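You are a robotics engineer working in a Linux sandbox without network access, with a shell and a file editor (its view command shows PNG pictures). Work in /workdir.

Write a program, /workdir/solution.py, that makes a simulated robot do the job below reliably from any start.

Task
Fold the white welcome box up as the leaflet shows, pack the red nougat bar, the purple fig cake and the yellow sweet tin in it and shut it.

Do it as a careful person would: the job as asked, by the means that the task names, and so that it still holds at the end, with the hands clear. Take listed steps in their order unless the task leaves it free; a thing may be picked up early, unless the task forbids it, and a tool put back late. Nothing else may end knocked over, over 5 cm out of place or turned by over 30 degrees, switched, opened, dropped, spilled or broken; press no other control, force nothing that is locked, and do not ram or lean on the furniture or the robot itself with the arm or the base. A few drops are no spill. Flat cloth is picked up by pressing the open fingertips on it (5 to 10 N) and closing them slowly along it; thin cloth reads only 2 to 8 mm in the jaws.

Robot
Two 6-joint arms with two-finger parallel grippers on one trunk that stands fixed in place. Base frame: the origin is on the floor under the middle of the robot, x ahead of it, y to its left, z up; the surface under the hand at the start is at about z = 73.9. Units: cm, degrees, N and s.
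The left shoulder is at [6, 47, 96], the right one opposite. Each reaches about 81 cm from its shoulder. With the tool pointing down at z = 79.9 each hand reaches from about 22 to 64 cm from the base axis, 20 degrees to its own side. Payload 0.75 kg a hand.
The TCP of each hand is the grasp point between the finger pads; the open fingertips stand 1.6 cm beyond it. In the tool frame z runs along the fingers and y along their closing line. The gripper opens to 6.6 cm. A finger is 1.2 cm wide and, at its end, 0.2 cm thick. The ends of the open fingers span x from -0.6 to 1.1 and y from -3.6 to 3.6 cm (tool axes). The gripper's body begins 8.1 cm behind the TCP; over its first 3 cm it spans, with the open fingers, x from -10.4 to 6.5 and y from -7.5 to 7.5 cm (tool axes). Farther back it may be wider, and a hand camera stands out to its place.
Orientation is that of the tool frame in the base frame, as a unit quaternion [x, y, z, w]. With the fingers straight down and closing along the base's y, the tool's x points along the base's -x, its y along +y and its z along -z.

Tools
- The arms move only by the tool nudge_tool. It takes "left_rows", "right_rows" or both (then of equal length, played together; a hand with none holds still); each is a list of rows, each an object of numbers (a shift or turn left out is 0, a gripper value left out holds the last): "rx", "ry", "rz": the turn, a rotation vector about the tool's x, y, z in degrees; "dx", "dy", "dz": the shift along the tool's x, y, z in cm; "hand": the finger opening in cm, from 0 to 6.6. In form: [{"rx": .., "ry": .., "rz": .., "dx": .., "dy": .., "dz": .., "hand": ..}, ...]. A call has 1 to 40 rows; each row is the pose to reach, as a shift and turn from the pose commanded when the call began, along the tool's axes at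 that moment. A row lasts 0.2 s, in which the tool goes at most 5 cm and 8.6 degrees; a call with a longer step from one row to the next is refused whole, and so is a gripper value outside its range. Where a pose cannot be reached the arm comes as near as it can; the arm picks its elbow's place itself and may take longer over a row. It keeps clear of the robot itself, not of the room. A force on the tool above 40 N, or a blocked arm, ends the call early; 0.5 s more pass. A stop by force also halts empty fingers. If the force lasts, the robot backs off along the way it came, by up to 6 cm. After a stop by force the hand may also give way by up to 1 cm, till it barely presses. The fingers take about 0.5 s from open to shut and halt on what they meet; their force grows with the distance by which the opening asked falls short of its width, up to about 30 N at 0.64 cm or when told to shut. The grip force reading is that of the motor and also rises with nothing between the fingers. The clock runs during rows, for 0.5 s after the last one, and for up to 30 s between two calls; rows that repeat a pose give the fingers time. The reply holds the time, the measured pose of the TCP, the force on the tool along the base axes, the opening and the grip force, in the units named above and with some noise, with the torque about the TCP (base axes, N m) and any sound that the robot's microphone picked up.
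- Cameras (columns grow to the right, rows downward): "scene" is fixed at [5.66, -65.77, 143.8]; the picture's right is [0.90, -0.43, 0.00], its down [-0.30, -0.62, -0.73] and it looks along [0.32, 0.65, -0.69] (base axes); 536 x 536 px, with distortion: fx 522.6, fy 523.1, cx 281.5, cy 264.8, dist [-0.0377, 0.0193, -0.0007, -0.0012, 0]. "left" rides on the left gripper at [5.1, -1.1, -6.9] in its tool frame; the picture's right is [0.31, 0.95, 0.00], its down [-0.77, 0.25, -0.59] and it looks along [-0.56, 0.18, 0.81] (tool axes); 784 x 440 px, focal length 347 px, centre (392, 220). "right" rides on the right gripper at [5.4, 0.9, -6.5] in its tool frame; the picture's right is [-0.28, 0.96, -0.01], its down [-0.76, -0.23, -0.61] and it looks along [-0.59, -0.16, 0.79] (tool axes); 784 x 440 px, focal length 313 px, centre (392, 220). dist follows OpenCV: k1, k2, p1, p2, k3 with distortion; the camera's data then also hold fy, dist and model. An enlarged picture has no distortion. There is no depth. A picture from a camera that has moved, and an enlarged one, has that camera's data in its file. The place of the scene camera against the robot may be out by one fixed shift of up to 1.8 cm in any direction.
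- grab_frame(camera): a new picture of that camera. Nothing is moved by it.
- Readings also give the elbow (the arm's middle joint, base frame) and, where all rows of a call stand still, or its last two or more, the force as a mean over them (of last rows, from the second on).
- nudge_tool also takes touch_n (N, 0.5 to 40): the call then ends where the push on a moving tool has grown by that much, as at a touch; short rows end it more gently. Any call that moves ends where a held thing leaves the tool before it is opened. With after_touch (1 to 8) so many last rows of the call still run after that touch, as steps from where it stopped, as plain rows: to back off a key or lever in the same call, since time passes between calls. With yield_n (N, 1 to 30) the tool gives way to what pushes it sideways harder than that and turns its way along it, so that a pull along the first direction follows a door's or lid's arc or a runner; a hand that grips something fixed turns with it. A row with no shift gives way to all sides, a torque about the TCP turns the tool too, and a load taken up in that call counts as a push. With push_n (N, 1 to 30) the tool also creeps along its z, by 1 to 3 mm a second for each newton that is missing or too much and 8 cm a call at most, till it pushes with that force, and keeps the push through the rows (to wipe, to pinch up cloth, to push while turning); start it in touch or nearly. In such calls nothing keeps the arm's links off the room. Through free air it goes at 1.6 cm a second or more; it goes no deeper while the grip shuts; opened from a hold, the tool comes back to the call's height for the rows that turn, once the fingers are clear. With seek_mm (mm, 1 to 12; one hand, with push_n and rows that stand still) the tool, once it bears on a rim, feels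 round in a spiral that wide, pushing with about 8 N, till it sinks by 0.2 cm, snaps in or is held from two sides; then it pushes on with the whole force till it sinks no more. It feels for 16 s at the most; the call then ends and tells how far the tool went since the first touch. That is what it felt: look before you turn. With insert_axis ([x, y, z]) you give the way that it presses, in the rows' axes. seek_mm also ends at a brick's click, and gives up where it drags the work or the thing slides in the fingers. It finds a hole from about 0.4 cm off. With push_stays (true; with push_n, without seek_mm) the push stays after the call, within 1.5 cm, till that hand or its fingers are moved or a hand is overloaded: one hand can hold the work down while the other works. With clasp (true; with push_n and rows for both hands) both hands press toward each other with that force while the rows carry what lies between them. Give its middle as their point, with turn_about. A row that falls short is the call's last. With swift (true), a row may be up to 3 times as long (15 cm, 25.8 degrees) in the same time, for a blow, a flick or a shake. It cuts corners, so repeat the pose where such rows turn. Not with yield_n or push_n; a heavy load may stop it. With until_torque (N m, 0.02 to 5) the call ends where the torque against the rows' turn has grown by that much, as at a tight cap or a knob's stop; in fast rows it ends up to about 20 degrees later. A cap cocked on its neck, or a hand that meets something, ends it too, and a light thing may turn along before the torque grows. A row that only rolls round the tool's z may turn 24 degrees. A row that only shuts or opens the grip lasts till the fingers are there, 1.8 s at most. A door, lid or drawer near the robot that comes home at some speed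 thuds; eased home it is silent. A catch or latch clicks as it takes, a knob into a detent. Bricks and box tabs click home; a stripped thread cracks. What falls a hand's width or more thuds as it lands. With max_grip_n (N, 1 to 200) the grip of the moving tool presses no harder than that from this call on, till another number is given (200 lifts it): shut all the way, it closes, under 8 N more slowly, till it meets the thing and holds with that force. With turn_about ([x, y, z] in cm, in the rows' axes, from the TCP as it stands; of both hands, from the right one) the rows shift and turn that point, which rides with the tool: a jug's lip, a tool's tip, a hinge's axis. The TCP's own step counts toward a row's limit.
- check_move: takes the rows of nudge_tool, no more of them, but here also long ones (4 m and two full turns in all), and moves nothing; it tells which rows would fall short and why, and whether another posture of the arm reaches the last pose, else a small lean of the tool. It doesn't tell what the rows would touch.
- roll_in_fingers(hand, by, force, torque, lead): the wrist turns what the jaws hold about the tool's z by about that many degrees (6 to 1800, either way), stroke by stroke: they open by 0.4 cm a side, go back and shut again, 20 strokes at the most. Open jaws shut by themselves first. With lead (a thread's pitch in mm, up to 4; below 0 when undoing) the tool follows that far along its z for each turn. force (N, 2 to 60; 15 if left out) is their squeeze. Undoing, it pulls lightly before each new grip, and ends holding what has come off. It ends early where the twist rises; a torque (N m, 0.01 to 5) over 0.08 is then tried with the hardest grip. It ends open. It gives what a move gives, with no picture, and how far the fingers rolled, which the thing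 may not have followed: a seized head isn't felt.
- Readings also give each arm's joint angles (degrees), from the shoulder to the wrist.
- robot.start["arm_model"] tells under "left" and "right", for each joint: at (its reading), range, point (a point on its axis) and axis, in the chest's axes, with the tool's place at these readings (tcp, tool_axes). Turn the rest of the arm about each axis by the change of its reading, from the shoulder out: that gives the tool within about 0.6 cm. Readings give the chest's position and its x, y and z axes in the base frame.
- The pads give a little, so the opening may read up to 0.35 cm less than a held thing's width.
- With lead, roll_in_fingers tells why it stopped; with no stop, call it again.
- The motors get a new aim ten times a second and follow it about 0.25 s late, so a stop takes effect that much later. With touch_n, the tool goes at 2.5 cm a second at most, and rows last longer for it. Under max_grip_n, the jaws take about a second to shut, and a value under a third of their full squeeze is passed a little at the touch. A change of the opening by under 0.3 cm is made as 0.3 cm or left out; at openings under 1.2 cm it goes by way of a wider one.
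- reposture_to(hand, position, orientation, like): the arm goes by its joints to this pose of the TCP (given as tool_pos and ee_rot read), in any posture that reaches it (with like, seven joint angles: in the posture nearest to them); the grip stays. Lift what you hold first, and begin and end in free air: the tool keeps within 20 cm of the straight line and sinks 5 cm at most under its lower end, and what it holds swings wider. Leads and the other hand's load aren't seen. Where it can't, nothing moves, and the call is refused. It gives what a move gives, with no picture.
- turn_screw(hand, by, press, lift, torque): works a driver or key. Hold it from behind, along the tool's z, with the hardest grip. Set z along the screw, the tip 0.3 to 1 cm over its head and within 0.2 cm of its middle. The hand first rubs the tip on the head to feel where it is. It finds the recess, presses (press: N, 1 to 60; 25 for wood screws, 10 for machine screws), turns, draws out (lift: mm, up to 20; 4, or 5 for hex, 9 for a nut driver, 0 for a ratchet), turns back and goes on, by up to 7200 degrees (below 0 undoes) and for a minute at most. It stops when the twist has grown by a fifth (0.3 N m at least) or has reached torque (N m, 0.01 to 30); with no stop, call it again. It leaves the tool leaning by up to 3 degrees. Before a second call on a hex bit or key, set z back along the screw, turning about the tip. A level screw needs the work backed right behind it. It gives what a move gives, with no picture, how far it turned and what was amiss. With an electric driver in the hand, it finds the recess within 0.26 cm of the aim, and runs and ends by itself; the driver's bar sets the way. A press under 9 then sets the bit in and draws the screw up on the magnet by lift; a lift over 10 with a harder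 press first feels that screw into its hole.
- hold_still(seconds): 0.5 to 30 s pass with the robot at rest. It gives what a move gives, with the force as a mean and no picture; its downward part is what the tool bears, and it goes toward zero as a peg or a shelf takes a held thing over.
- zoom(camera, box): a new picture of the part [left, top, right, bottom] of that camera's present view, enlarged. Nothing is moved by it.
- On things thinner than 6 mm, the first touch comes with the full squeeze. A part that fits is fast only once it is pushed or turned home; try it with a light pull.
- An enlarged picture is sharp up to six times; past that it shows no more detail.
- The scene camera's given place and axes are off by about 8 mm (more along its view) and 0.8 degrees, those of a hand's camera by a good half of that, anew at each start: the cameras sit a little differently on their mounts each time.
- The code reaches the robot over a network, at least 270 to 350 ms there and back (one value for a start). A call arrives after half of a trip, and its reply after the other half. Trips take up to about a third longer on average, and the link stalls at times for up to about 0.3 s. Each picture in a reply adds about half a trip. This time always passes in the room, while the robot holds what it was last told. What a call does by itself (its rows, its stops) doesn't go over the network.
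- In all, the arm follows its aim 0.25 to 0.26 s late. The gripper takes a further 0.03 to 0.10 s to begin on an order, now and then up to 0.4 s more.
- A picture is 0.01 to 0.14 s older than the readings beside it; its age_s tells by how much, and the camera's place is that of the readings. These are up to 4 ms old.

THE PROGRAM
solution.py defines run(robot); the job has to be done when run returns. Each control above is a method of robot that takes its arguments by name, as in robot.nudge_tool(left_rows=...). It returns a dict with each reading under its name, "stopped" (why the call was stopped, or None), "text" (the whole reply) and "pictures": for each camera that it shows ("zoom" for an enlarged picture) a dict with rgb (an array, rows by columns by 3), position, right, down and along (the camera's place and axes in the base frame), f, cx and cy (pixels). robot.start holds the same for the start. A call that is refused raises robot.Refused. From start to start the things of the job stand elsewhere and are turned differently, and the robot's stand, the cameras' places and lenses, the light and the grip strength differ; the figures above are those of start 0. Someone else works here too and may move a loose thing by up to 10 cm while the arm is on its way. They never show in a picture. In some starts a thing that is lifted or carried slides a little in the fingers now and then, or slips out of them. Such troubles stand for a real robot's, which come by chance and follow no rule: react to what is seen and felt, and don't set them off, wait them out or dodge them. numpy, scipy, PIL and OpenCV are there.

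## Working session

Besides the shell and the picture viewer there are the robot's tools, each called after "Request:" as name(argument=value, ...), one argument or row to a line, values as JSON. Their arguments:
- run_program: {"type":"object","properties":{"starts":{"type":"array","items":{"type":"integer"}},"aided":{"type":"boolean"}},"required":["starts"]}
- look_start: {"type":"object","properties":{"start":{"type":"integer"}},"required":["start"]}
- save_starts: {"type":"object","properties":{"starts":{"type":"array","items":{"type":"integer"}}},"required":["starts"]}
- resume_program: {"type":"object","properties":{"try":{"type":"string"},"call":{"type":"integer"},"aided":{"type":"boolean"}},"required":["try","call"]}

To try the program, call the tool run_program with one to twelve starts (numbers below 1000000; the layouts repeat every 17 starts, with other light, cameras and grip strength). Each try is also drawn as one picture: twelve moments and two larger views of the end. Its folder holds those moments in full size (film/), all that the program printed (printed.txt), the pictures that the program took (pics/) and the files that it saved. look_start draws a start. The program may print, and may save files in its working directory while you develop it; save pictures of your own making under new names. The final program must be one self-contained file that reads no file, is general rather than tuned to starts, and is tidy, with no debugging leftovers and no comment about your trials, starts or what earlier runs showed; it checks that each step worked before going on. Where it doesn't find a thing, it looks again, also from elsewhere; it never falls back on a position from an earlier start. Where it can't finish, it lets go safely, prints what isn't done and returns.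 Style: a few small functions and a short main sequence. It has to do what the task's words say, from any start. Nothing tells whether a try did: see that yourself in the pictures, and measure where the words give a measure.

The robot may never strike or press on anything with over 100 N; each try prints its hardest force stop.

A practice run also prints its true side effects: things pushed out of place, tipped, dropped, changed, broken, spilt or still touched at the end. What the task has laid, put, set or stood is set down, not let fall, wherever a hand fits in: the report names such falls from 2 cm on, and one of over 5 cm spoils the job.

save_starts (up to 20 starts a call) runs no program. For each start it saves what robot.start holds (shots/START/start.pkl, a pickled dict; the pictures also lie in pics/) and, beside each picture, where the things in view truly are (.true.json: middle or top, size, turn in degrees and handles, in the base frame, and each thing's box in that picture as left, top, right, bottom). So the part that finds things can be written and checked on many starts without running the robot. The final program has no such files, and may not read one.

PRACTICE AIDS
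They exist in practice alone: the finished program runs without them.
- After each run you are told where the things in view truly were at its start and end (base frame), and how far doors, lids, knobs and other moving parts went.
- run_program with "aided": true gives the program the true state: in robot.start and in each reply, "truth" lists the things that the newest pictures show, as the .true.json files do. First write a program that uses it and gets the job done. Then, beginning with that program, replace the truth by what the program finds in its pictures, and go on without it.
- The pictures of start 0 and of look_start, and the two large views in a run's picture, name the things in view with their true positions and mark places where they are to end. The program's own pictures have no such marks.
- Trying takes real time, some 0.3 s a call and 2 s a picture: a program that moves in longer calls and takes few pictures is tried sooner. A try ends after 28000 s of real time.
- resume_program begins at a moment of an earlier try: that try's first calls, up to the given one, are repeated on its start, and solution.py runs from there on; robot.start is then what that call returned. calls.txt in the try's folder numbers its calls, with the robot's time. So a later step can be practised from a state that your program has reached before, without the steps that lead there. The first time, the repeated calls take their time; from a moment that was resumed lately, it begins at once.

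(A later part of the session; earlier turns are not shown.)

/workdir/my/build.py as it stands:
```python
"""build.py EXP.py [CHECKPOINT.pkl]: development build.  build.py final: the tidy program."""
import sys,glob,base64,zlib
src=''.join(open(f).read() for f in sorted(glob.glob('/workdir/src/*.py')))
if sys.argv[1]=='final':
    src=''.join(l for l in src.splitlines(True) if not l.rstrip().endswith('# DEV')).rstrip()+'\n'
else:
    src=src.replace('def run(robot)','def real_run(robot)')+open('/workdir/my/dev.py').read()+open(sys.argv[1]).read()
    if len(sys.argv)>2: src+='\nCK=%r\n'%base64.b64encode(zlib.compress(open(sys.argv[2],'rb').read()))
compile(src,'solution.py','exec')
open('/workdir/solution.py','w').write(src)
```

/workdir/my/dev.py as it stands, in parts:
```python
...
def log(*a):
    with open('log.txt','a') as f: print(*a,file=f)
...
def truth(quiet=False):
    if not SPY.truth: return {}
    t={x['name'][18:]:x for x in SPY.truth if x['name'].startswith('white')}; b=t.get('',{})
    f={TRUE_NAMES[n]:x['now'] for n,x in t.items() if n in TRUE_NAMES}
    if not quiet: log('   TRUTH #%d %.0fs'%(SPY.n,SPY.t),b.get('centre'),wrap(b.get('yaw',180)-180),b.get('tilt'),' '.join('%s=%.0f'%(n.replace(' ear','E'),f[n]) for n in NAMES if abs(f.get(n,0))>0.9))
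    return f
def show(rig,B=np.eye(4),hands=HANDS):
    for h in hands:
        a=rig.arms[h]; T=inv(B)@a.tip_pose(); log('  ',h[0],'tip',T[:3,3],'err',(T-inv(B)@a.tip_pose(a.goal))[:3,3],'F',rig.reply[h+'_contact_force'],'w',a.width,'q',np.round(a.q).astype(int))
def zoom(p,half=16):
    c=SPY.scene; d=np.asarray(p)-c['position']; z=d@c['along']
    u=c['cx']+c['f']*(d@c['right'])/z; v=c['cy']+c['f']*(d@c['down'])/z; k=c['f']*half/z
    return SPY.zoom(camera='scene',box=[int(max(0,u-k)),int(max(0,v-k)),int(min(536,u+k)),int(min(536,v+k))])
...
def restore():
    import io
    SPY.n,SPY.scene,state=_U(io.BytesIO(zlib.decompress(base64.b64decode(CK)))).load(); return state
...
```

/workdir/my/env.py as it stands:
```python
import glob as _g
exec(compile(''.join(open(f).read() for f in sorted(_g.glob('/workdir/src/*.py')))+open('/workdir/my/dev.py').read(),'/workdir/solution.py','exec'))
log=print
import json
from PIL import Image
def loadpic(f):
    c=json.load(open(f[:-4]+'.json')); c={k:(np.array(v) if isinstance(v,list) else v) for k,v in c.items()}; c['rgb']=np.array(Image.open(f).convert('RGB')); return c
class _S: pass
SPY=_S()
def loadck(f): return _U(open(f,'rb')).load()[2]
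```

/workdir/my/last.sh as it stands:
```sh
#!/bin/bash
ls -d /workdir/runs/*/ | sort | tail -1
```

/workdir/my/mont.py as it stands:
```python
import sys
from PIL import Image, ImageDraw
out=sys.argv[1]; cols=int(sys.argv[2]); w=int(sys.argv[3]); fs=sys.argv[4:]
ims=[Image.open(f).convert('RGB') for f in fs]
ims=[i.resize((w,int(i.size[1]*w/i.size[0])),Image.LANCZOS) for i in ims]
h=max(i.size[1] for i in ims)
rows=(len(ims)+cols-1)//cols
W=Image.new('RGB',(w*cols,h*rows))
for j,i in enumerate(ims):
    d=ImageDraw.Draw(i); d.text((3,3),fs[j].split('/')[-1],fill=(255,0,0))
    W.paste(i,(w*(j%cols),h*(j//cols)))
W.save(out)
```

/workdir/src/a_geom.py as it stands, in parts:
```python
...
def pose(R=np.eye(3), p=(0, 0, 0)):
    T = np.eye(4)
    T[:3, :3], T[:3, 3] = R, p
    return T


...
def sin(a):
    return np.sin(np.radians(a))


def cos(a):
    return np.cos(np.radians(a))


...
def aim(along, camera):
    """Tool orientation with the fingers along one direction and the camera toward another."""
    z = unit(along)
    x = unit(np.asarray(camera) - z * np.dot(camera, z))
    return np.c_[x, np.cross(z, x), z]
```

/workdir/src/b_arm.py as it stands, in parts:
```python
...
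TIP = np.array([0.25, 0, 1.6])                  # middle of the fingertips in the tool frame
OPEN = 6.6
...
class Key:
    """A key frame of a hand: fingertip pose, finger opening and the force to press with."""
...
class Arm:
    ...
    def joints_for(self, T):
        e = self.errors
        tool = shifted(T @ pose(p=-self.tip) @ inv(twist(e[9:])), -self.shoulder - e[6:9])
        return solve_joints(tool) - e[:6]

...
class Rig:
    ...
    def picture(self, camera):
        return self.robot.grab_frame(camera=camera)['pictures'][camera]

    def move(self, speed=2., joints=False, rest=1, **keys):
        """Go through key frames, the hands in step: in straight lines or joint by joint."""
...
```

```bash
cd /workdir
cat > my/e2.py <<'EOF'
def main(robot):
    rig,sv=restore(); B=sv.box
    RL=aim([0.15,-0.6,-1],[-1,0,0]); RR=aim([-0.3,0.2,-1],[0,-1,0])
    P=lambda R,*p:B@pose(R,p)
    rig.move(speed=4,joints=True,left=Key(P(RL,-3,4,6),0),right=Key(P(RR,15,-3,6),0))
    rig.move(left=P(RL,-3,4,1),right=P(RR,15,-3,1)); show(rig,B); zoom(B[:3,3]+[5,0,0],14)
    rig.move(speed=.4,left=[P(RL,-3,4,.15),Key(P(RL,-3,4,.15),push=[0,0,-8])],right=[P(RR,15,-3,0),Key(P(RR,15,-3,-.15),push=[0,0,-2])]); show(rig,B); truth()
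    rig.move(speed=.4,right=[Key(P(RR,13.3,-3,-.15),push=[0,0,-1.5])]); show(rig,B); truth()
    rig.move(speed=.4,rest=2,right=[Key(P(RR,13.3,-3,-.15),push=[-3,0,-1.5])]); show(rig,B); truth()
    rig.picture('right'); rig.picture('left')
    for a in (5,10,25,45):
        rig.move(speed=.3,right=Key(P(RR,8.15+5.1*cos(a),-3,5.1*sin(a)-.15),push=[-3*cos(a),0,-3*sin(a)])); show(rig,B,['right']); truth()
        zoom(B[:3,3]+[5,0,0],14)
    rig.picture('right'); rig.picture('left')
EOF
python3 my/build.py my/e2.py runs/008_start11/ck_cal.pkl; cat > my/res.sh <<'EOF'
#!/bin/bash
# res.sh [cols] [width]: log and montage of the last run
cd /workdir; d=$(my/last.sh); cut -c1-220 $d/log.txt
python3 - "$d" ${1:-4} ${2:-460} <<'PY'
import sys,glob
from PIL import Image, ImageDraw
d,cols,w=sys.argv[1],int(sys.argv[2]),int(sys.argv[3]); h=int(w*440/784)
fs=[f for f in sorted(glob.glob(d+'/pics/*.png')) if '/000_' not in f][-24:]
ims=[]
for f in fs:
    i=Image.open(f).convert('RGB')
    if i.size[0]<1.4*i.size[1]: k=int(i.size[0]*440/784); t=(i.size[1]-k)//2; i=i.crop((0,t,i.size[0],t+k))
    i=i.resize((w,h),Image.LANCZOS); ImageDraw.Draw(i).text((3,3),f.split('/')[-1],fill=(255,0,0)); ims.append(i)
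if ims:
    W=Image.new('RGB',(w*min(cols,len(ims)),h*((len(ims)+cols-1)//cols)))
    for j,i in enumerate(ims): W.paste(i,(w*(j%cols),h*(j//cols)))
    W.save('my/m.png')
PY
EOF
chmod +x my/res.sh
```

```text
(no output)
```

Request:
resume_program(
  try="008_start11",
  call=63,
  aided=true,
)

```text
start 11: the program ran to its end; ended at 154 s after 19 calls; force stops 0; side effects: gift is still touched; picture: runs/009_start11/film.png
truly, at the start (base frame, cm): white welcome box middle [31.9, -5.5, 73.8], turned -180.0 degrees; red nougat bar middle [23.4, 24.8, 74.6], turned -79.0 degrees; white welcome box inside top [31.9, -5.7, 74.0], turned -180.0 degrees; purple fig cake middle [32.1, 43.4, 74.7], turned -91.0 degrees; yellow sweet tin middle [33.0, 29.5, 74.7], turned 93.0 degrees; white welcome box left side middle [42.6, -5.5, 73.8], turned to -0.0 degrees (shut 90.0, open 0.0); white welcome box front wall middle [31.9, 5.7, 73.8], turned to -0.0 degrees (shut 90.0, open 0.0); white welcome box left front ear middle [42.6, 5.7, 73.8], turned to -0.0 degrees (shut 90.0, open 0.0); white welcome box wall top middle [31.9, 8.6, 73.8], turned to -0.0 degrees (shut 90.0, open 0.0); white welcome box back wall middle [31.9, -16.8, 73.8], turned to -0.0 degrees (shut 90.0, open 0.0); white welcome box right side middle [21.2, -5.5, 73.8], turned to -0.0 degrees (shut 90.0, open 0.0); white welcome box left back ear middle [42.6, -16.7, 73.8], turned to 0.0 degrees (shut 90.0, open 0.0); white welcome box inner wall middle [31.9, 11.4, 73.8], turned to -0.0 degrees (shut 90.0, open 0.0); white welcome box right front ear middle [21.2, 5.7, 73.8], turned to -0.0 degrees (shut 90.0, open 0.0); tennis ball middle [55.2, 31.5, 77.4], turned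 118.0 degrees; white welcome box right back ear middle [21.2, -16.7, 73.8], turned to 0.0 degrees (shut 90.0, open 0.0)
truly, at the end (base frame, cm): white welcome box middle [31.9, -5.8, 73.8], turned 179.0 degrees; red nougat bar middle [23.4, 24.8, 74.6], turned -79.0 degrees; white welcome box inside top [31.8, -6.0, 74.0], turned 179.0 degrees; purple fig cake middle [32.1, 43.4, 74.7], turned -91.0 degrees; yellow sweet tin middle [33.0, 29.5, 74.7], turned 93.0 degrees; white welcome box left side middle [42.6, -5.9, 73.9], turned to 0.9 degrees (shut 90.0, open 0.0); white welcome box front wall middle [32.0, 5.4, 73.9], turned to 0.0 degrees (shut 90.0, open 0.0); white welcome box right side middle [21.1, -5.7, 73.9], turned to 0.0 degrees (shut 90.0, open 0.0); white welcome box wall top middle [32.0, 8.3, 73.9], turned to -0.0 degrees (shut 90.0, open 0.0); white welcome box left back ear middle [42.4, -17.1, 73.9], turned to 0.0 degrees (shut 90.0, open 0.0); white welcome box right front ear middle [21.3, 5.6, 73.9], turned to 0.0 degrees (shut 90.0, open 0.0); white welcome box inner wall middle [32.0, 11.2, 73.9], turned to -0.0 degrees (shut 90.0, open 0.0); white welcome box left front ear middle [42.7, 5.4, 73.9], turned to 0.0 degrees (shut 90.0, open 0.0); white welcome box back wall middle [31.7, -17.0, 73.8], turned to 0.0 degrees (shut 90.0, open 0.0); white welcome box right back ear middle [21.0, -16.9, 73.9], turned to 0.0 degrees (shut 90.0, open 0.0); white welcome box left lid wing middle [41.3, -28.1, 73.9], turned to 0.0 degrees (shut 90.0, open 0.0)
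truly, parts that move: white welcome box left side turns from 90 (shut) to 0 (open) degrees: -0 at the start, -0 to 2 on the way, 0.9 at the end; white welcome box front wall turns from 90 (shut) to 0 (open) degrees: -0 at the start, -0 to -0 on the way, 0 at the end; white welcome box left front ear turns from 90 (shut) to 0 (open) degrees: -0 at the start, -0 to -0 on the way, 0 at the end; white welcome box wall top turns from 90 (shut) to 0 (open) degrees: -0 at the start, -0 to -0 on the way, -0 at the end; white welcome box back wall turns from 90 (shut) to 0 (open) degrees: -0 at the start, -0 to -0 on the way, 0 at the end; white welcome box right side turns from 90 (shut) to 0 (open) degrees: -0 at the start, -0 to -0 on the way, 0 at the end; white welcome box left back ear turns from 90 (shut) to 0 (open) degrees: 0 at the start, 0 to 0 on the way, 0 at the end; white welcome box inner wall turns from 90 (shut) to 0 (open) degrees: -0 at the start, -0 to -0 on the way, -0 at the end
```

```bash
cd /workdir && my/res.sh; ls $(my/last.sh)/pics | tr '\n' ' '
```

```text
   l tip [-3.08  3.9   0.89] err [-0.08 -0.1  -0.11] F [-2.2, 4.4, 6.0] w 0.0 q [-61  38 102 -44  11 -29]
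   r tip [14.83 -3.12  0.73] err [-0.17 -0.12 -0.27] F [-14.1, -9.9, 3.6] w 0.0 q [ 38  63  46  18  77 -57]
   l tip [-2.99  3.75  0.43] err [ 0.01 -0.25  0.28] F [-3.3, 7.2, 15.9] w 0.0 q [-61  39 102 -48  10 -24]
   r tip [15.03 -2.93  0.08] err [0.03 0.07 0.23] F [5.7, 3.2, 9.8] w 0.0 q [ 37  64  45  18  76 -57]
   TRUTH #68 139s [32.0, -5.7, 73.8] 0.0 0 
   l tip [-3.01  3.73  0.44] err [-0.01 -0.27  0.29] F [-4.1, 7.8, 16.1] w 0.0 q [-61  39 102 -48  10 -25]
   r tip [13.89 -3.35  0.11] err [ 0.59 -0.35  0.26] F [16.8, 11.6, -3.8] w 0.0 q [ 38  60  53  18  72 -58]
   TRUTH #69 141s [32.0, -5.7, 73.8] 0.0 0 
   l tip [-3.02  3.73  0.45] err [-0.02 -0.27  0.3 ] F [-3.9, 8.0, 16.0] w 0.0 q [-61  39 102 -47  10 -26]
   r tip [13.43 -3.17  0.13] err [ 0.13 -0.17  0.28] F [15.8, 8.8, 0.3] w 0.0 q [ 38  59  54  18  71 -58]
   TRUTH #70 142s [31.9, -5.7, 73.8] 0.0 0 
   r tip [13.36 -3.28  0.31] err [ 0.13 -0.28  0.02] F [18.4, 11.1, -3.4] w 0.0 q [ 38  59  54  18  72 -58]
   TRUTH #73 145s [31.9, -5.7, 73.8] 0.0 0 side+=2
   r tip [11.83 -2.26  0.61] err [-1.34  0.74 -0.12] F [9.8, 8.8, -7.4] w 0.0 q [ 40  59  55  19  72 -58]
   TRUTH #75 147s [31.8, -5.8, 73.8] -1.0 0 
   r tip [11.66 -2.4   1.79] err [-1.11  0.6  -0.22] F [14.4, 11.6, -6.8] w 0.0 q [ 40  57  56  19  73 -57]
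   TRUTH #77 149s [31.8, -5.8, 73.8] -1.0 0 
   r tip [11.   -2.74  3.07] err [-0.75  0.26 -0.39] F [16.2, 11.2, -5.6] w 0.0 q [ 40  54  60  19  72 -57]
   TRUTH #79 152s [31.9, -5.8, 73.8] -1.0 0 
   TRUTH #82 152s [31.9, -5.8, 73.8] -1.0 0 
087_zoom.json 087_zoom.png 092_right.json 092_right.png 093_left.json 093_left.png 096_zoom.json 096_zoom.png 098_zoom.json 098_zoom.png 100_zoom.json 100_zoom.png 102_zoom.json 102_zoom.png 103_right.json 103_right.png 105_left.json 105_left.png 
```

View /workdir/my/m.png

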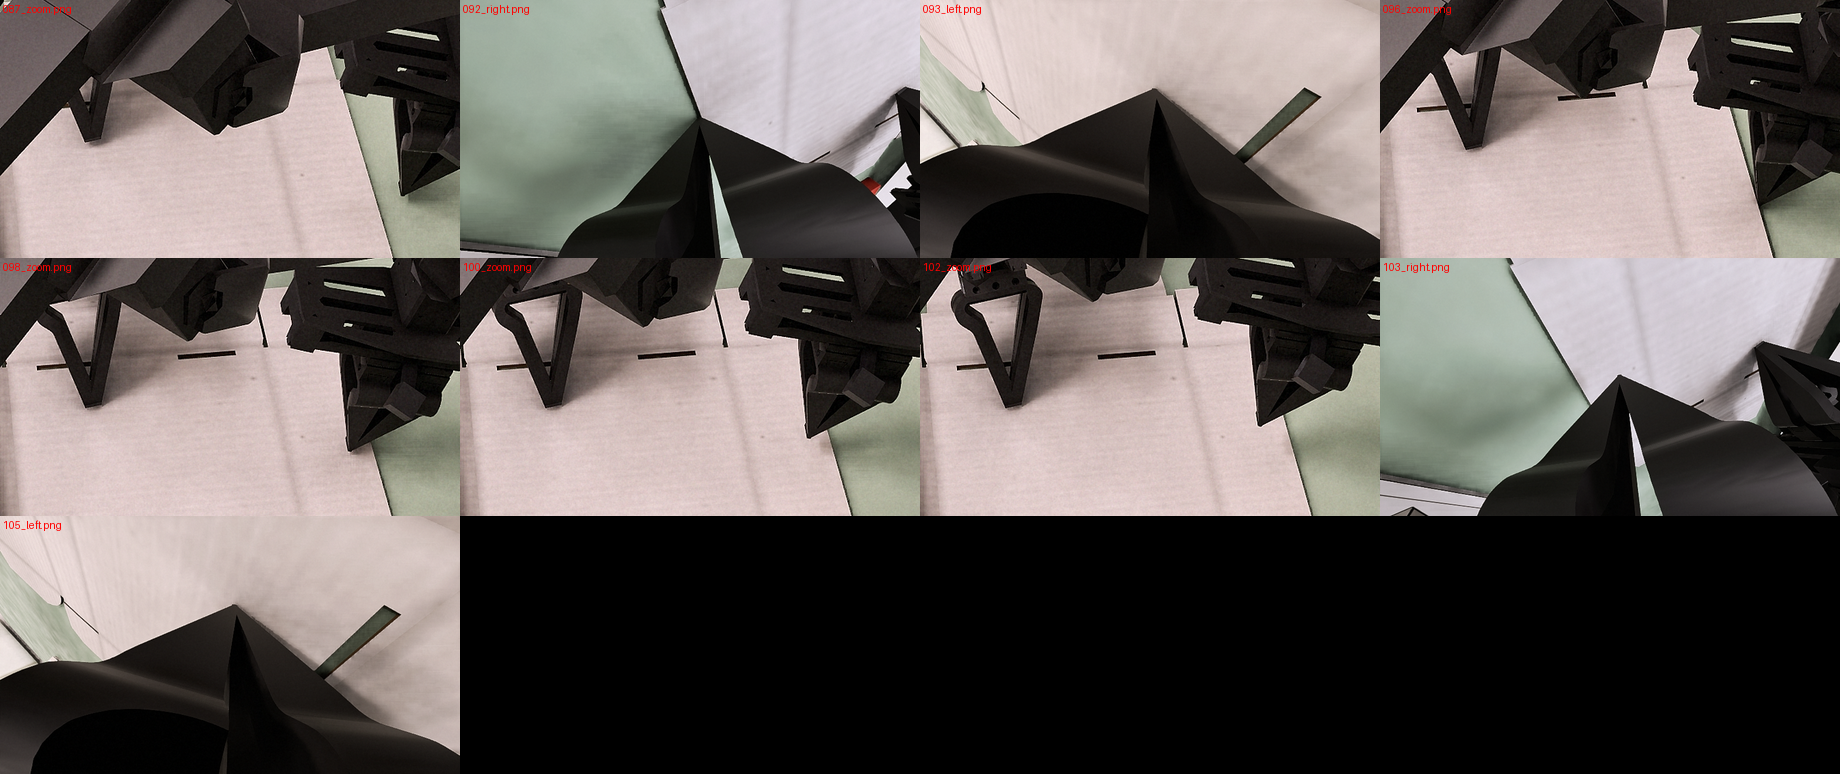

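```bash
cd /workdir && cat > my/e2.py <<'EOF'
def finger(R,p,side=0,grip=OPEN,x=0):
    return pose(R,np.asarray(p,float)-R@[x,side*grip/2,0])
def main(robot):
    rig,sv=restore(); B=sv.box; R=rig.arms['right']
    RL=aim([0.3,-0.3,-1],[-1,0,0]); RR=aim([-.9,.9,-1],[-1,-1,0]); sd=1 if RR[2,1]<0 else -1
    P=lambda R,*p:B@pose(R,p); Q=lambda *p:B@finger(RR,p,sd,OPEN,.55)
    log(R.joints_for(Q(14.5,-6,0)))
    rig.move(speed=4,joints=True,left=Key(P(RL,-3,0,6),0),right=Key(Q(14.5,-6,6),OPEN))
    rig.move(left=P(RL,-3,0,1),right=Q(14.5,-6,1)); show(rig,B); zoom(B[:3,3]+[5,0,0],20)
    rig.move(speed=.4,left=[P(RL,-3,0,.35),Key(P(RL,-3,0,.35),push=[0,0,-14])],right=[Q(14.5,-6,0),Key(Q(14.5,-6,-.05),push=[0,0,-2])]); show(rig,B); truth()
    for f in (2,4,7,10):
        rig.move(speed=.4,rest=2,right=[Key(Q(13.3,-6,-.05),push=[-f,0,-1.5])]); show(rig,B,['right']); truth()
    rig.picture('right'); rig.picture('left')
    for a in (3,6,10,25,45):
        rig.move(speed=.2,right=Key(Q(8.15+5.1*cos(a),-6,5.1*sin(a)-.05),push=[-6*cos(a),0,-6*sin(a)])); show(rig,B,['right']); truth()
    rig.picture('right'); rig.picture('left');zoom(B[:3,3]+[5,0,0],20)
EOF
python3 my/build.py my/e2.py runs/008_start11/ck_cal.pkl
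```

```text
(no output)
```

Request:
resume_program(
  try="008_start11",
  call=63,
  aided=true,
)

```text
start 11: the program ran to its end; ended at 156 s after 18 calls; force stops 0; side effects: gift is still touched; picture: runs/010_start11/film.png
truly, at the start (base frame, cm): white welcome box middle [31.9, -5.5, 73.8], turned -180.0 degrees; red nougat bar middle [23.4, 24.8, 74.6], turned -79.0 degrees; white welcome box inside top [31.9, -5.7, 74.0], turned -180.0 degrees; purple fig cake middle [32.1, 43.4, 74.7], turned -91.0 degrees; yellow sweet tin middle [33.0, 29.5, 74.7], turned 93.0 degrees; white welcome box left side middle [42.6, -5.5, 73.8], turned to -0.0 degrees (shut 90.0, open 0.0); white welcome box front wall middle [31.9, 5.7, 73.8], turned to -0.0 degrees (shut 90.0, open 0.0); white welcome box left front ear middle [42.6, 5.7, 73.8], turned to -0.0 degrees (shut 90.0, open 0.0); white welcome box wall top middle [31.9, 8.6, 73.8], turned to -0.0 degrees (shut 90.0, open 0.0); white welcome box back wall middle [31.9, -16.8, 73.8], turned to -0.0 degrees (shut 90.0, open 0.0); white welcome box right side middle [21.2, -5.5, 73.8], turned to -0.0 degrees (shut 90.0, open 0.0); white welcome box left back ear middle [42.6, -16.7, 73.8], turned to 0.0 degrees (shut 90.0, open 0.0); white welcome box inner wall middle [31.9, 11.4, 73.8], turned to -0.0 degrees (shut 90.0, open 0.0); white welcome box right front ear middle [21.2, 5.7, 73.8], turned to -0.0 degrees (shut 90.0, open 0.0); tennis ball middle [55.2, 31.5, 77.4], turned 118.0 degrees; white welcome box right back ear middle [21.2, -16.7, 73.8], turned to 0.0 degrees (shut 90.0, open 0.0)
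truly, at the end (base frame, cm): white welcome box middle [31.5, -6.0, 73.8], turned 177.0 degrees; red nougat bar middle [23.4, 24.8, 74.6], turned -79.0 degrees; white welcome box inside top [31.5, -6.1, 74.0], turned 177.0 degrees; purple fig cake middle [32.1, 43.4, 74.7], turned -91.0 degrees; yellow sweet tin middle [33.0, 29.5, 74.7], turned 93.0 degrees; white welcome box left side middle [42.2, -6.5, 73.8], turned to 0.0 degrees (shut 90.0, open 0.0); white welcome box right side middle [20.8, -5.5, 73.9], turned to 0.0 degrees (shut 90.0, open 0.0); white welcome box left back ear middle [41.7, -17.6, 73.9], turned to 0.0 degrees (shut 90.0, open 0.0); white welcome box front wall middle [32.0, 5.3, 73.9], turned to 0.0 degrees (shut 90.0, open 0.0); white welcome box back wall middle [31.0, -17.2, 73.8], turned to 0.0 degrees (shut 90.0, open 0.0); white welcome box right front ear middle [21.3, 5.8, 73.9], turned to 0.0 degrees (shut 90.0, open 0.0); white welcome box right back ear middle [20.3, -16.6, 73.9], turned to 0.1 degrees (shut 90.0, open 0.0); white welcome box wall top middle [32.1, 8.1, 73.9], turned to -0.0 degrees (shut 90.0, open 0.0); white welcome box left front ear middle [42.7, 4.8, 73.9], turned to 0.0 degrees (shut 90.0, open 0.0); white welcome box inner wall middle [32.3, 11.0, 73.9], turned to -0.0 degrees (shut 90.0, open 0.0); white welcome box left lid wing middle [40.1, -28.6, 73.9], turned to 0.0 degrees (shut 90.0, open 0.0)
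truly, parts that move: white welcome box left side turns from 90 (shut) to 0 (open) degrees: -0 at the start, -0 to -0 on the way, 0 at the end; white welcome box front wall turns from 90 (shut) to 0 (open) degrees: -0 at the start, -0 to -0 on the way, 0 at the end; white welcome box left front ear turns from 90 (shut) to 0 (open) degrees: -0 at the start, -0 to -0 on the way, 0 at the end; white welcome box wall top turns from 90 (shut) to 0 (open) degrees: -0 at the start, -0 to -0 on the way, -0 at the end; white welcome box back wall turns from 90 (shut) to 0 (open) degrees: -0 at the start, -0 to -0 on the way, 0 at the end; white welcome box right side turns from 90 (shut) to 0 (open) degrees: -0 at the start, -0 to -0 on the way, 0 at the end; white welcome box left back ear turns from 90 (shut) to 0 (open) degrees: 0 at the start, 0 to 0 on the way, 0 at the end; white welcome box inner wall turns from 90 (shut) to 0 (open) degrees: -0 at the start, -0 to -0 on the way, -0 at the end
```

```bash
cd /workdir && my/res.sh 3 500
```

```text
[ 27.29  66.43  48.8   47.16  85.3  -31.56]
   l tip [-3.21 -0.    0.75] err [-0.21 -0.   -0.25] F [-2.3, 3.4, 4.4] w 0.0 q [-69  46  82  15  33 -88]
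   r tip [13.54 -4.27  3.65] err [ 0.1  -0.1   0.06] F [-13.7, -7.8, 5.4] w 6.59 q [ 27  65  50  47  86 -31]
   l tip [-3.08 -0.21  0.48] err [-0.08 -0.21  0.13] F [1.5, -3.1, 16.6] w 0.0 q [-69  46  82  16  31 -90]
   r tip [13.57 -4.28  2.67] err [ 0.12 -0.11  0.13] F [-12.5, -7.3, 9.1] w 6.53 q [ 27  66  49  47  85 -31]
   TRUTH #67 138s [32.0, -5.8, 73.8] 0.0 0 
   r tip [12.3  -4.26  2.74] err [ 0.06 -0.09  0.19] F [18.5, 8.0, -5.7] w 6.59 q [ 28  63  55  48  83 -34]
   TRUTH #68 139s [32.0, -5.8, 73.8] 0.0 0 
   r tip [12.27 -4.26  2.83] err [ 0.03 -0.1   0.28] F [5.7, 0.3, -3.5] w 6.59 q [ 28  63  55  47  83 -34]
   TRUTH #69 141s [32.0, -5.8, 73.8] 0.0 0 
   r tip [11.96 -4.14  2.83] err [-0.29  0.03  0.29] F [19.7, 6.4, -6.3] w 6.59 q [ 28  63  55  47  83 -34]
   TRUTH #70 142s [31.8, -5.8, 73.8] -1.0 0 
   r tip [11.49 -4.15  2.88] err [-0.75  0.02  0.33] F [11.0, -0.6, -3.2] w 6.59 q [ 28  63  55  47  84 -35]
   TRUTH #71 144s [31.5, -5.9, 73.8] -3.0 0 
   r tip [11.52 -4.14  2.9 ] err [-0.67  0.02  0.09] F [9.3, 2.0, -5.3] w 6.59 q [ 28  63  55  47  84 -34]
   TRUTH #74 146s [31.5, -6.0, 73.8] -3.0 0 
   r tip [11.14 -3.84  3.06] err [-1.03  0.33 -0.02] F [14.6, 5.9, -7.4] w 6.59 q [ 29  63  55  47  84 -33]
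   TRUTH #75 148s [31.5, -6.0, 73.8] -3.0 0 
   r tip [ 9.94 -2.91  3.26] err [-2.18  1.26 -0.17] F [16.1, 9.5, -8.8] w 6.59 q [ 30  63  56  47  85 -33]
   TRUTH #76 149s [31.5, -6.0, 73.8] -3.0 0 
   r tip [ 9.58 -3.12  4.31] err [-2.14  1.05 -0.39] F [16.3, 9.0, -7.6] w 6.59 q [ 30  61  58  47  84 -33]
   TRUTH #77 152s [31.5, -6.0, 73.8] -3.0 0 
   r tip [ 9.05 -3.41  5.59] err [-1.66  0.76 -0.56] F [14.7, 8.2, -7.1] w 6.59 q [ 30  57  63  48  83 -33]
   TRUTH #78 154s [31.5, -6.0, 73.8] -3.0 0 
   TRUTH #81 154s [31.5, -6.0, 73.8] -3.0 0 
```

View /workdir/my/m.png

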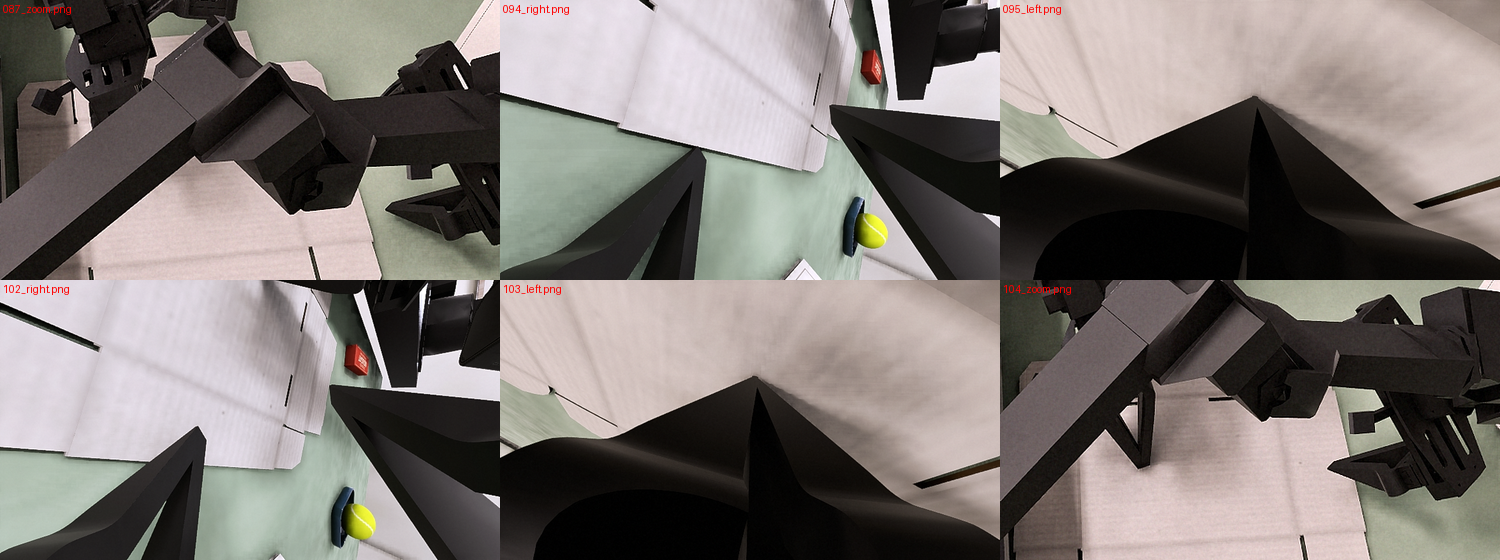

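```bash
cd /workdir && ls . my src runs && wc -l src/*.py my/*.py
```

```text
.:
my
pics
runs
shots
solution.py
src
start0

my:
build.py
calan.py
calan2.py
calan3.py
calfit.pkl
calfit.py
dev.py
e1.py
e2.py
env.py
last.sh
lib0.py
m.png
m2.png
mont.py
res.sh
scenes0.png
scenes1.png
sil.py
tiles.py
tip.py
top.png
vis0.py

runs:
002_start10
003_start11
004_start1
005_start11
006_start11
007_start11
007_start13
007_start16
008_start11
009_start11
010_start11

src:
a_geom.py
b_arm.py
c_box.py
d_see.py
   81 src/a_geom.py
  211 src/b_arm.py
   94 src/c_box.py
  215 src/d_see.py
   10 my/build.py
   22 my/calan.py
   24 my/calan2.py
   12 my/calan3.py
   23 my/calfit.py
   46 my/dev.py
   23 my/e1.py
   16 my/e2.py
   10 my/env.py
  134 my/lib0.py
   12 my/mont.py
   13 my/sil.py
    9 my/tiles.py
   11 my/tip.py
   99 my/vis0.py
 1065 total
```

```bash
cd /workdir && cat src/a_geom.py src/b_arm.py
```

```text
"""Fold the welcome box, pack the three sweets and shut it.  Units: cm, degrees, N."""
import cv2
import numpy as np
from scipy.optimize import least_squares
from scipy.spatial.transform import Rotation

HANDS = ('left', 'right')
UP = np.array([0, 0, 1.])
inv, norm = np.linalg.inv, np.linalg.norm


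class Failed(Exception):
    """A step could not be done."""


# ---------------------------------------------------------------- geometry

def pose(R=np.eye(3), p=(0, 0, 0)):
    T = np.eye(4)
    T[:3, :3], T[:3, 3] = R, p
    return T


def rot(x=0., y=0., z=0.):
    """Rotation matrix of a rotation vector."""
    return cv2.Rodrigues(np.radians([x, y, z]).astype(float))[0]


def rotvec(R):
    return np.degrees(Rotation.from_matrix(R[:3, :3]).as_rotvec())


def twist(x):
    """Pose of a rotation vector and a shift."""
    return pose(rot(*x[:3]), x[3:6])


def unit(v):
    return np.asarray(v, float) / norm(v)


def sin(a):
    return np.sin(np.radians(a))


def cos(a):
    return np.cos(np.radians(a))


def atan2(y, x):
    return np.degrees(np.arctan2(y, x))


def acos(x):
    return np.degrees(np.arccos(np.clip(x, -1, 1)))


def wrap(a, period=360):
    return (a + period / 2) % period - period / 2


def apply(T, points):
    return np.asarray(points, float) @ T[:3, :3].T + T[:3, 3]


def shifted(T, by):
    return pose(T[:3, :3], T[:3, 3] + by)


def blend(A, B, t):
    turn = rotvec(A[:3, :3].T @ B[:3, :3])
    return pose(A[:3, :3] @ rot(*t * turn), A[:3, 3] + t * (B[:3, 3] - A[:3, 3]))


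def aim(along, camera):
    """Tool orientation with the fingers along one direction and the camera toward another."""
    z = unit(along)
    x = unit(np.asarray(camera) - z * np.dot(camera, z))
    return np.c_[x, np.cross(z, x), z]


# ---------------------------------------------------------------- arms

UPPER_ARM, FOREARM, WRIST_TO_TCP = np.array([5.955, 0, 30]), 30., 19.974
LINK_TO_TOOL = np.array([[0, 0, 1.], [0, 1, 0], [-1, 0, 0]])
TIP = np.array([0.25, 0, 1.6])                  # middle of the fingertips in the tool frame
OPEN = 6.6
COMPLIANCE = np.array([1.0, 0.2, 0.22, 0.7, 1.3, 4.])       # degrees per N m, joint by joint


def chain(q):
    """Joint axes, points on them and the tool pose, all relative to the shoulder."""
    upper = rot(z=q[0]) @ rot(y=q[1])
    fore = upper @ rot(y=q[2] - 90) @ rot(x=q[3])
    hand = fore @ rot(y=q[4]) @ rot(x=q[5])
    elbow = upper @ UPPER_ARM
    wrist = elbow + FOREARM * fore[:, 0]
    axes = np.array([UP, upper[:, 1], upper[:, 1], fore[:, 0], fore[:, 1], hand[:, 0]])
    points = np.array([0 * UP, 0 * UP, elbow, wrist, wrist, wrist])
    return axes, points, pose(hand @ LINK_TO_TOOL, wrist + WRIST_TO_TCP * hand[:, 0])


def solve_joints(T):
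    """Elbow-up joint angles for a tool pose relative to the shoulder."""
    w = T[:3, 3] - WRIST_TO_TCP * T[:3, 2]
    a, b, d = norm(UPPER_ARM), FOREARM, norm(w)
    crank = atan2(UPPER_ARM[0], UPPER_ARM[2])
    waist = atan2(w[1], w[0])
    shoulder = acos(w[2] / d) - acos((a * a + d * d - b * b) / (2 * a * d)) - crank
    elbow = 180 - acos((a * a + b * b - d * d) / (2 * a * b)) + crank
    M = (rot(z=waist) @ rot(y=shoulder + elbow - 90)).T @ T[:3, :3] @ LINK_TO_TOOL.T
    return np.array([waist, shoulder, elbow,
                     atan2(M[1, 0], -M[2, 0]), acos(M[0, 0]), atan2(M[0, 1], M[0, 2])])


def servo_offsets(q, push):
    """What to add to an aim against weight and a wanted push, and the joints' dead bands."""
    axes, points, tool = chain(q)
    elbow, wrist = points[2], points[3]

    def torque(at, force, joints):
        return np.sum(np.cross(at - points, force) * axes, 1) * (np.arange(6) < joints) / 100

    weight = (torque(0.68 * elbow, -7.75 * UP, 2) + torque(0.38 * elbow + 0.62 * wrist, -7.15 * UP, 3)
              + torque(wrist + tool[:3, :3] @ [-1, 0, 8.5], -8.35 * UP, 6))
    load = torque(apply(tool, TIP), push, 6)
    sag = weight * [0, 0.139, 0.135, 0.5, 0.4, 0]
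    band = np.array([0.03, 0.105 * abs(weight[1]), 0.36, 0.15, 0.15, 0.05])
    return COMPLIANCE * load - sag, band


class Key:
    """A key frame of a hand: fingertip pose, finger opening and the force to press with."""

    def __init__(self, T, grip=None, push=(0, 0, 0)):
        self.T, self.grip, self.push = T, grip, np.asarray(push, float)


class Arm:
    """One arm: its readings, its calibration and the pose last commanded."""

    def __init__(self, name, start):
        model = start['arm_model'][name]
        self.name = name
        self.shoulder = np.round(np.add(start['chest position'], model['point'][1]), 1)
        self.limits = np.delete(model['range'], 2, 0)
        self.errors = np.zeros(15)              # joint zeros, shoulder shift, tool turn and shift
        self.tip = TIP.copy()
        self.read(start)
        self.mount = inv(self.tool) @ camera_pose(start['pictures'][name])
        self.command, self.direction = self.tool, np.zeros(6)
        self.goal, self.grip, self.push = self.q, self.width, np.zeros(3)

    def read(self, reply):
        self.tool = pose(Rotation.from_quat(reply[self.name + '_ee_rot']).as_matrix(),
                         reply[self.name + '_tool_pos'])
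        self.q = solve_joints(shifted(self.tool, -self.shoulder))
        self.width = reply[self.name + '_grip_width']

    def true_tool(self, q, errors=None):
        e = self.errors if errors is None else errors
        return shifted(chain(q + e[:6])[2] @ twist(e[9:]), self.shoulder + e[6:9])

    def tip_pose(self, q=None):
        return self.true_tool(self.q if q is None else q) @ pose(p=self.tip)

    def camera(self):
        return self.true_tool(self.q) @ self.mount

    def joints_for(self, T):
        e = self.errors
        tool = shifted(T @ pose(p=-self.tip) @ inv(twist(e[9:])), -self.shoulder - e[6:9])
        return solve_joints(tool) - e[:6]

    def allows(self, q, margin=1.5):
        inside = (q > self.limits[:, 0] + margin) & (q < self.limits[:, 1] - margin)
        return inside.all() and q[2] > 14 + margin and q[4] > 3 + margin

    def reaches(self, T, margin=4):
        return self.allows(self.joints_for(T), margin)

    def aim_at(self, q, push, trim=0):
        """The pose to command so that the soft joints come to rest at q."""
        self.direction = np.clip(self.direction + (q - self.goal) / 0.1, -1, 1)
        self.goal, self.push = q, push
        offset, band = servo_offsets(q, push)
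        return shifted(chain(q + offset + band * self.direction + trim)[2], self.shoulder)


class Rig:
    """Both arms and the cameras."""

    def __init__(self, robot):
        self.robot = robot
        self.arms = {h: Arm(h, robot.start) for h in HANDS}
        for arm in self.arms.values():
            self.anchor(arm)

    def read(self, reply):
        self.reply = reply
        for arm in self.arms.values():
            arm.read(reply)

    def anchor(self, arm):
        """Command the present pose outright, so that later shifts count from a known one."""
        T = arm.command = arm.tool
        self.read(self.robot.reposture_to(hand=arm.name, position=T[:3, 3].tolist(),
                                          orientation=Rotation.from_matrix(T[:3, :3]).as_quat().tolist()))

    def picture(self, camera):
        return self.robot.grab_frame(camera=camera)['pictures'][camera]

    def move(self, speed=2., joints=False, rest=1, **keys):
        """Go through key frames, the hands in step: in straight lines or joint by joint."""
        keys = {h: [k if isinstance(k, Key) else Key(k) for k in (ks if isinstance(ks, list) else [ks])]
                for h, ks in keys.items()}
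        plan = {h: [(self.arms[h].goal, self.arms[h].push, self.arms[h].grip)] for h in keys}
        for i in range(max(map(len, keys.values()))):
            now = {h: ks[min(i, len(ks) - 1)] for h, ks in keys.items()}
            for h, rows in self.between({h: plan[h][-1] for h in keys}, now, speed, joints).items():
                plan[h] += rows
        for h in keys:
            if not all(self.arms[h].allows(q) for q, _, _ in plan[h][1:]):
                raise Failed(f'the {h} arm cannot reach a pose')
        self.send({h: [(self.arms[h].aim_at(q, push), grip) for q, push, grip in rows[1:] + rows[-1:] * rest]
                   for h, rows in plan.items()})

    def between(self, states, keys, speed, joints):
        """Rows of (joints, push, opening) from one state of each hand to its next key frame."""
        def state(h, t):
            arm, key, (q, push, grip) = self.arms[h], keys[h], states[h]
            if joints:
                q = q + t * (arm.joints_for(key.T) - q)
            else:
                q = arm.joints_for(blend(arm.tip_pose(q), key.T, t))
            return q, push + t * (key.push - push), grip if key.grip is None else grip + t * (key.grip - grip)

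        count = 1
        for h in keys:
            probe = [state(h, t)[0] for t in np.linspace(0, 1, 5)]
            for a, b in zip(probe, probe[1:]):
                step = inv(self.arms[h].tip_pose(a)) @ self.arms[h].tip_pose(b)
                count = max(count, 4 * norm(step[:3, 3]) / speed, 4 * abs(b - a).max() / 12,
                            4 * norm(rotvec(step)) / min(7, 2 + 3 * speed))
        count = int(np.ceil(count - 0.01))
        return {h: [state(h, (i + 1) / count) for i in range(count)] for h in keys}

    def send(self, rows):
        """Play rows of (commanded pose, opening)."""
        hands, played, last = list(rows), [], [self.arms[h].command for h in rows]
        for row in zip(*rows.values()):
            steps = [inv(A) @ B for A, (B, _) in zip(last, row)]
            n = 1 + int(max(max(norm(D[:3, 3]) / 4.9, norm(rotvec(D)) / 7.8) for D in steps))
            played += [[(blend(A, B, (i + 1) / n), grip) for A, (B, grip) in zip(last, row)] for i in range(n)]
            last = [T for T, _ in row]
        while played:
            origin = [inv(self.arms[h].command) for h in hands]
            call = {h + '_rows': [] for h in hands}
            for _ in range(min(40, len(played))):
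                steps = [O @ T for O, (T, _) in zip(origin, played[0])]
                if max(norm(rotvec(D)) for D in steps) > 80:
                    break
                for h, D, (T, grip) in zip(hands, steps, played.pop(0)):
                    values = map(float, [*D[:3, 3], *rotvec(D), np.clip(grip, 0, OPEN)])
                    call[h + '_rows'].append(dict(zip(('dx', 'dy', 'dz', 'rx', 'ry', 'rz', 'hand'), values)))
                    self.arms[h].command, self.arms[h].grip = T, grip
            self.read(self.robot.nudge_tool(**call))
            if self.reply['stopped']:
                reason = self.reply['stopped']
                for arm in self.arms.values():
                    self.anchor(arm)
                    arm.goal, arm.push = arm.q, np.zeros(3)
                raise Failed(reason)

    def settle(self, *hands, within=0.12):
        """Trim the aims until the fingertips rest where they were sent."""
        arms, trim = [self.arms[h] for h in hands], {h: np.zeros(6) for h in hands}
        for _ in range(3):
            rows = {}
            for arm in arms:
                if norm((arm.tip_pose() - arm.tip_pose(arm.goal))[:3, 3]) > within:
                    miss = arm.goal - arm.q
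                    miss[abs(miss) < 0.08] = 0
                    back = miss * arm.direction < 0
                    trim[arm.name] = np.where(back, 0, trim[arm.name] + 0.9 * np.clip(miss, -0.8, 0.8))
                    arm.direction = np.where(miss != 0, np.sign(miss), arm.direction)
                    rows[arm.name] = [(arm.aim_at(arm.goal, arm.push, trim[arm.name]), arm.grip)] * 2
            if not rows:
                return
            self.send(rows)
```

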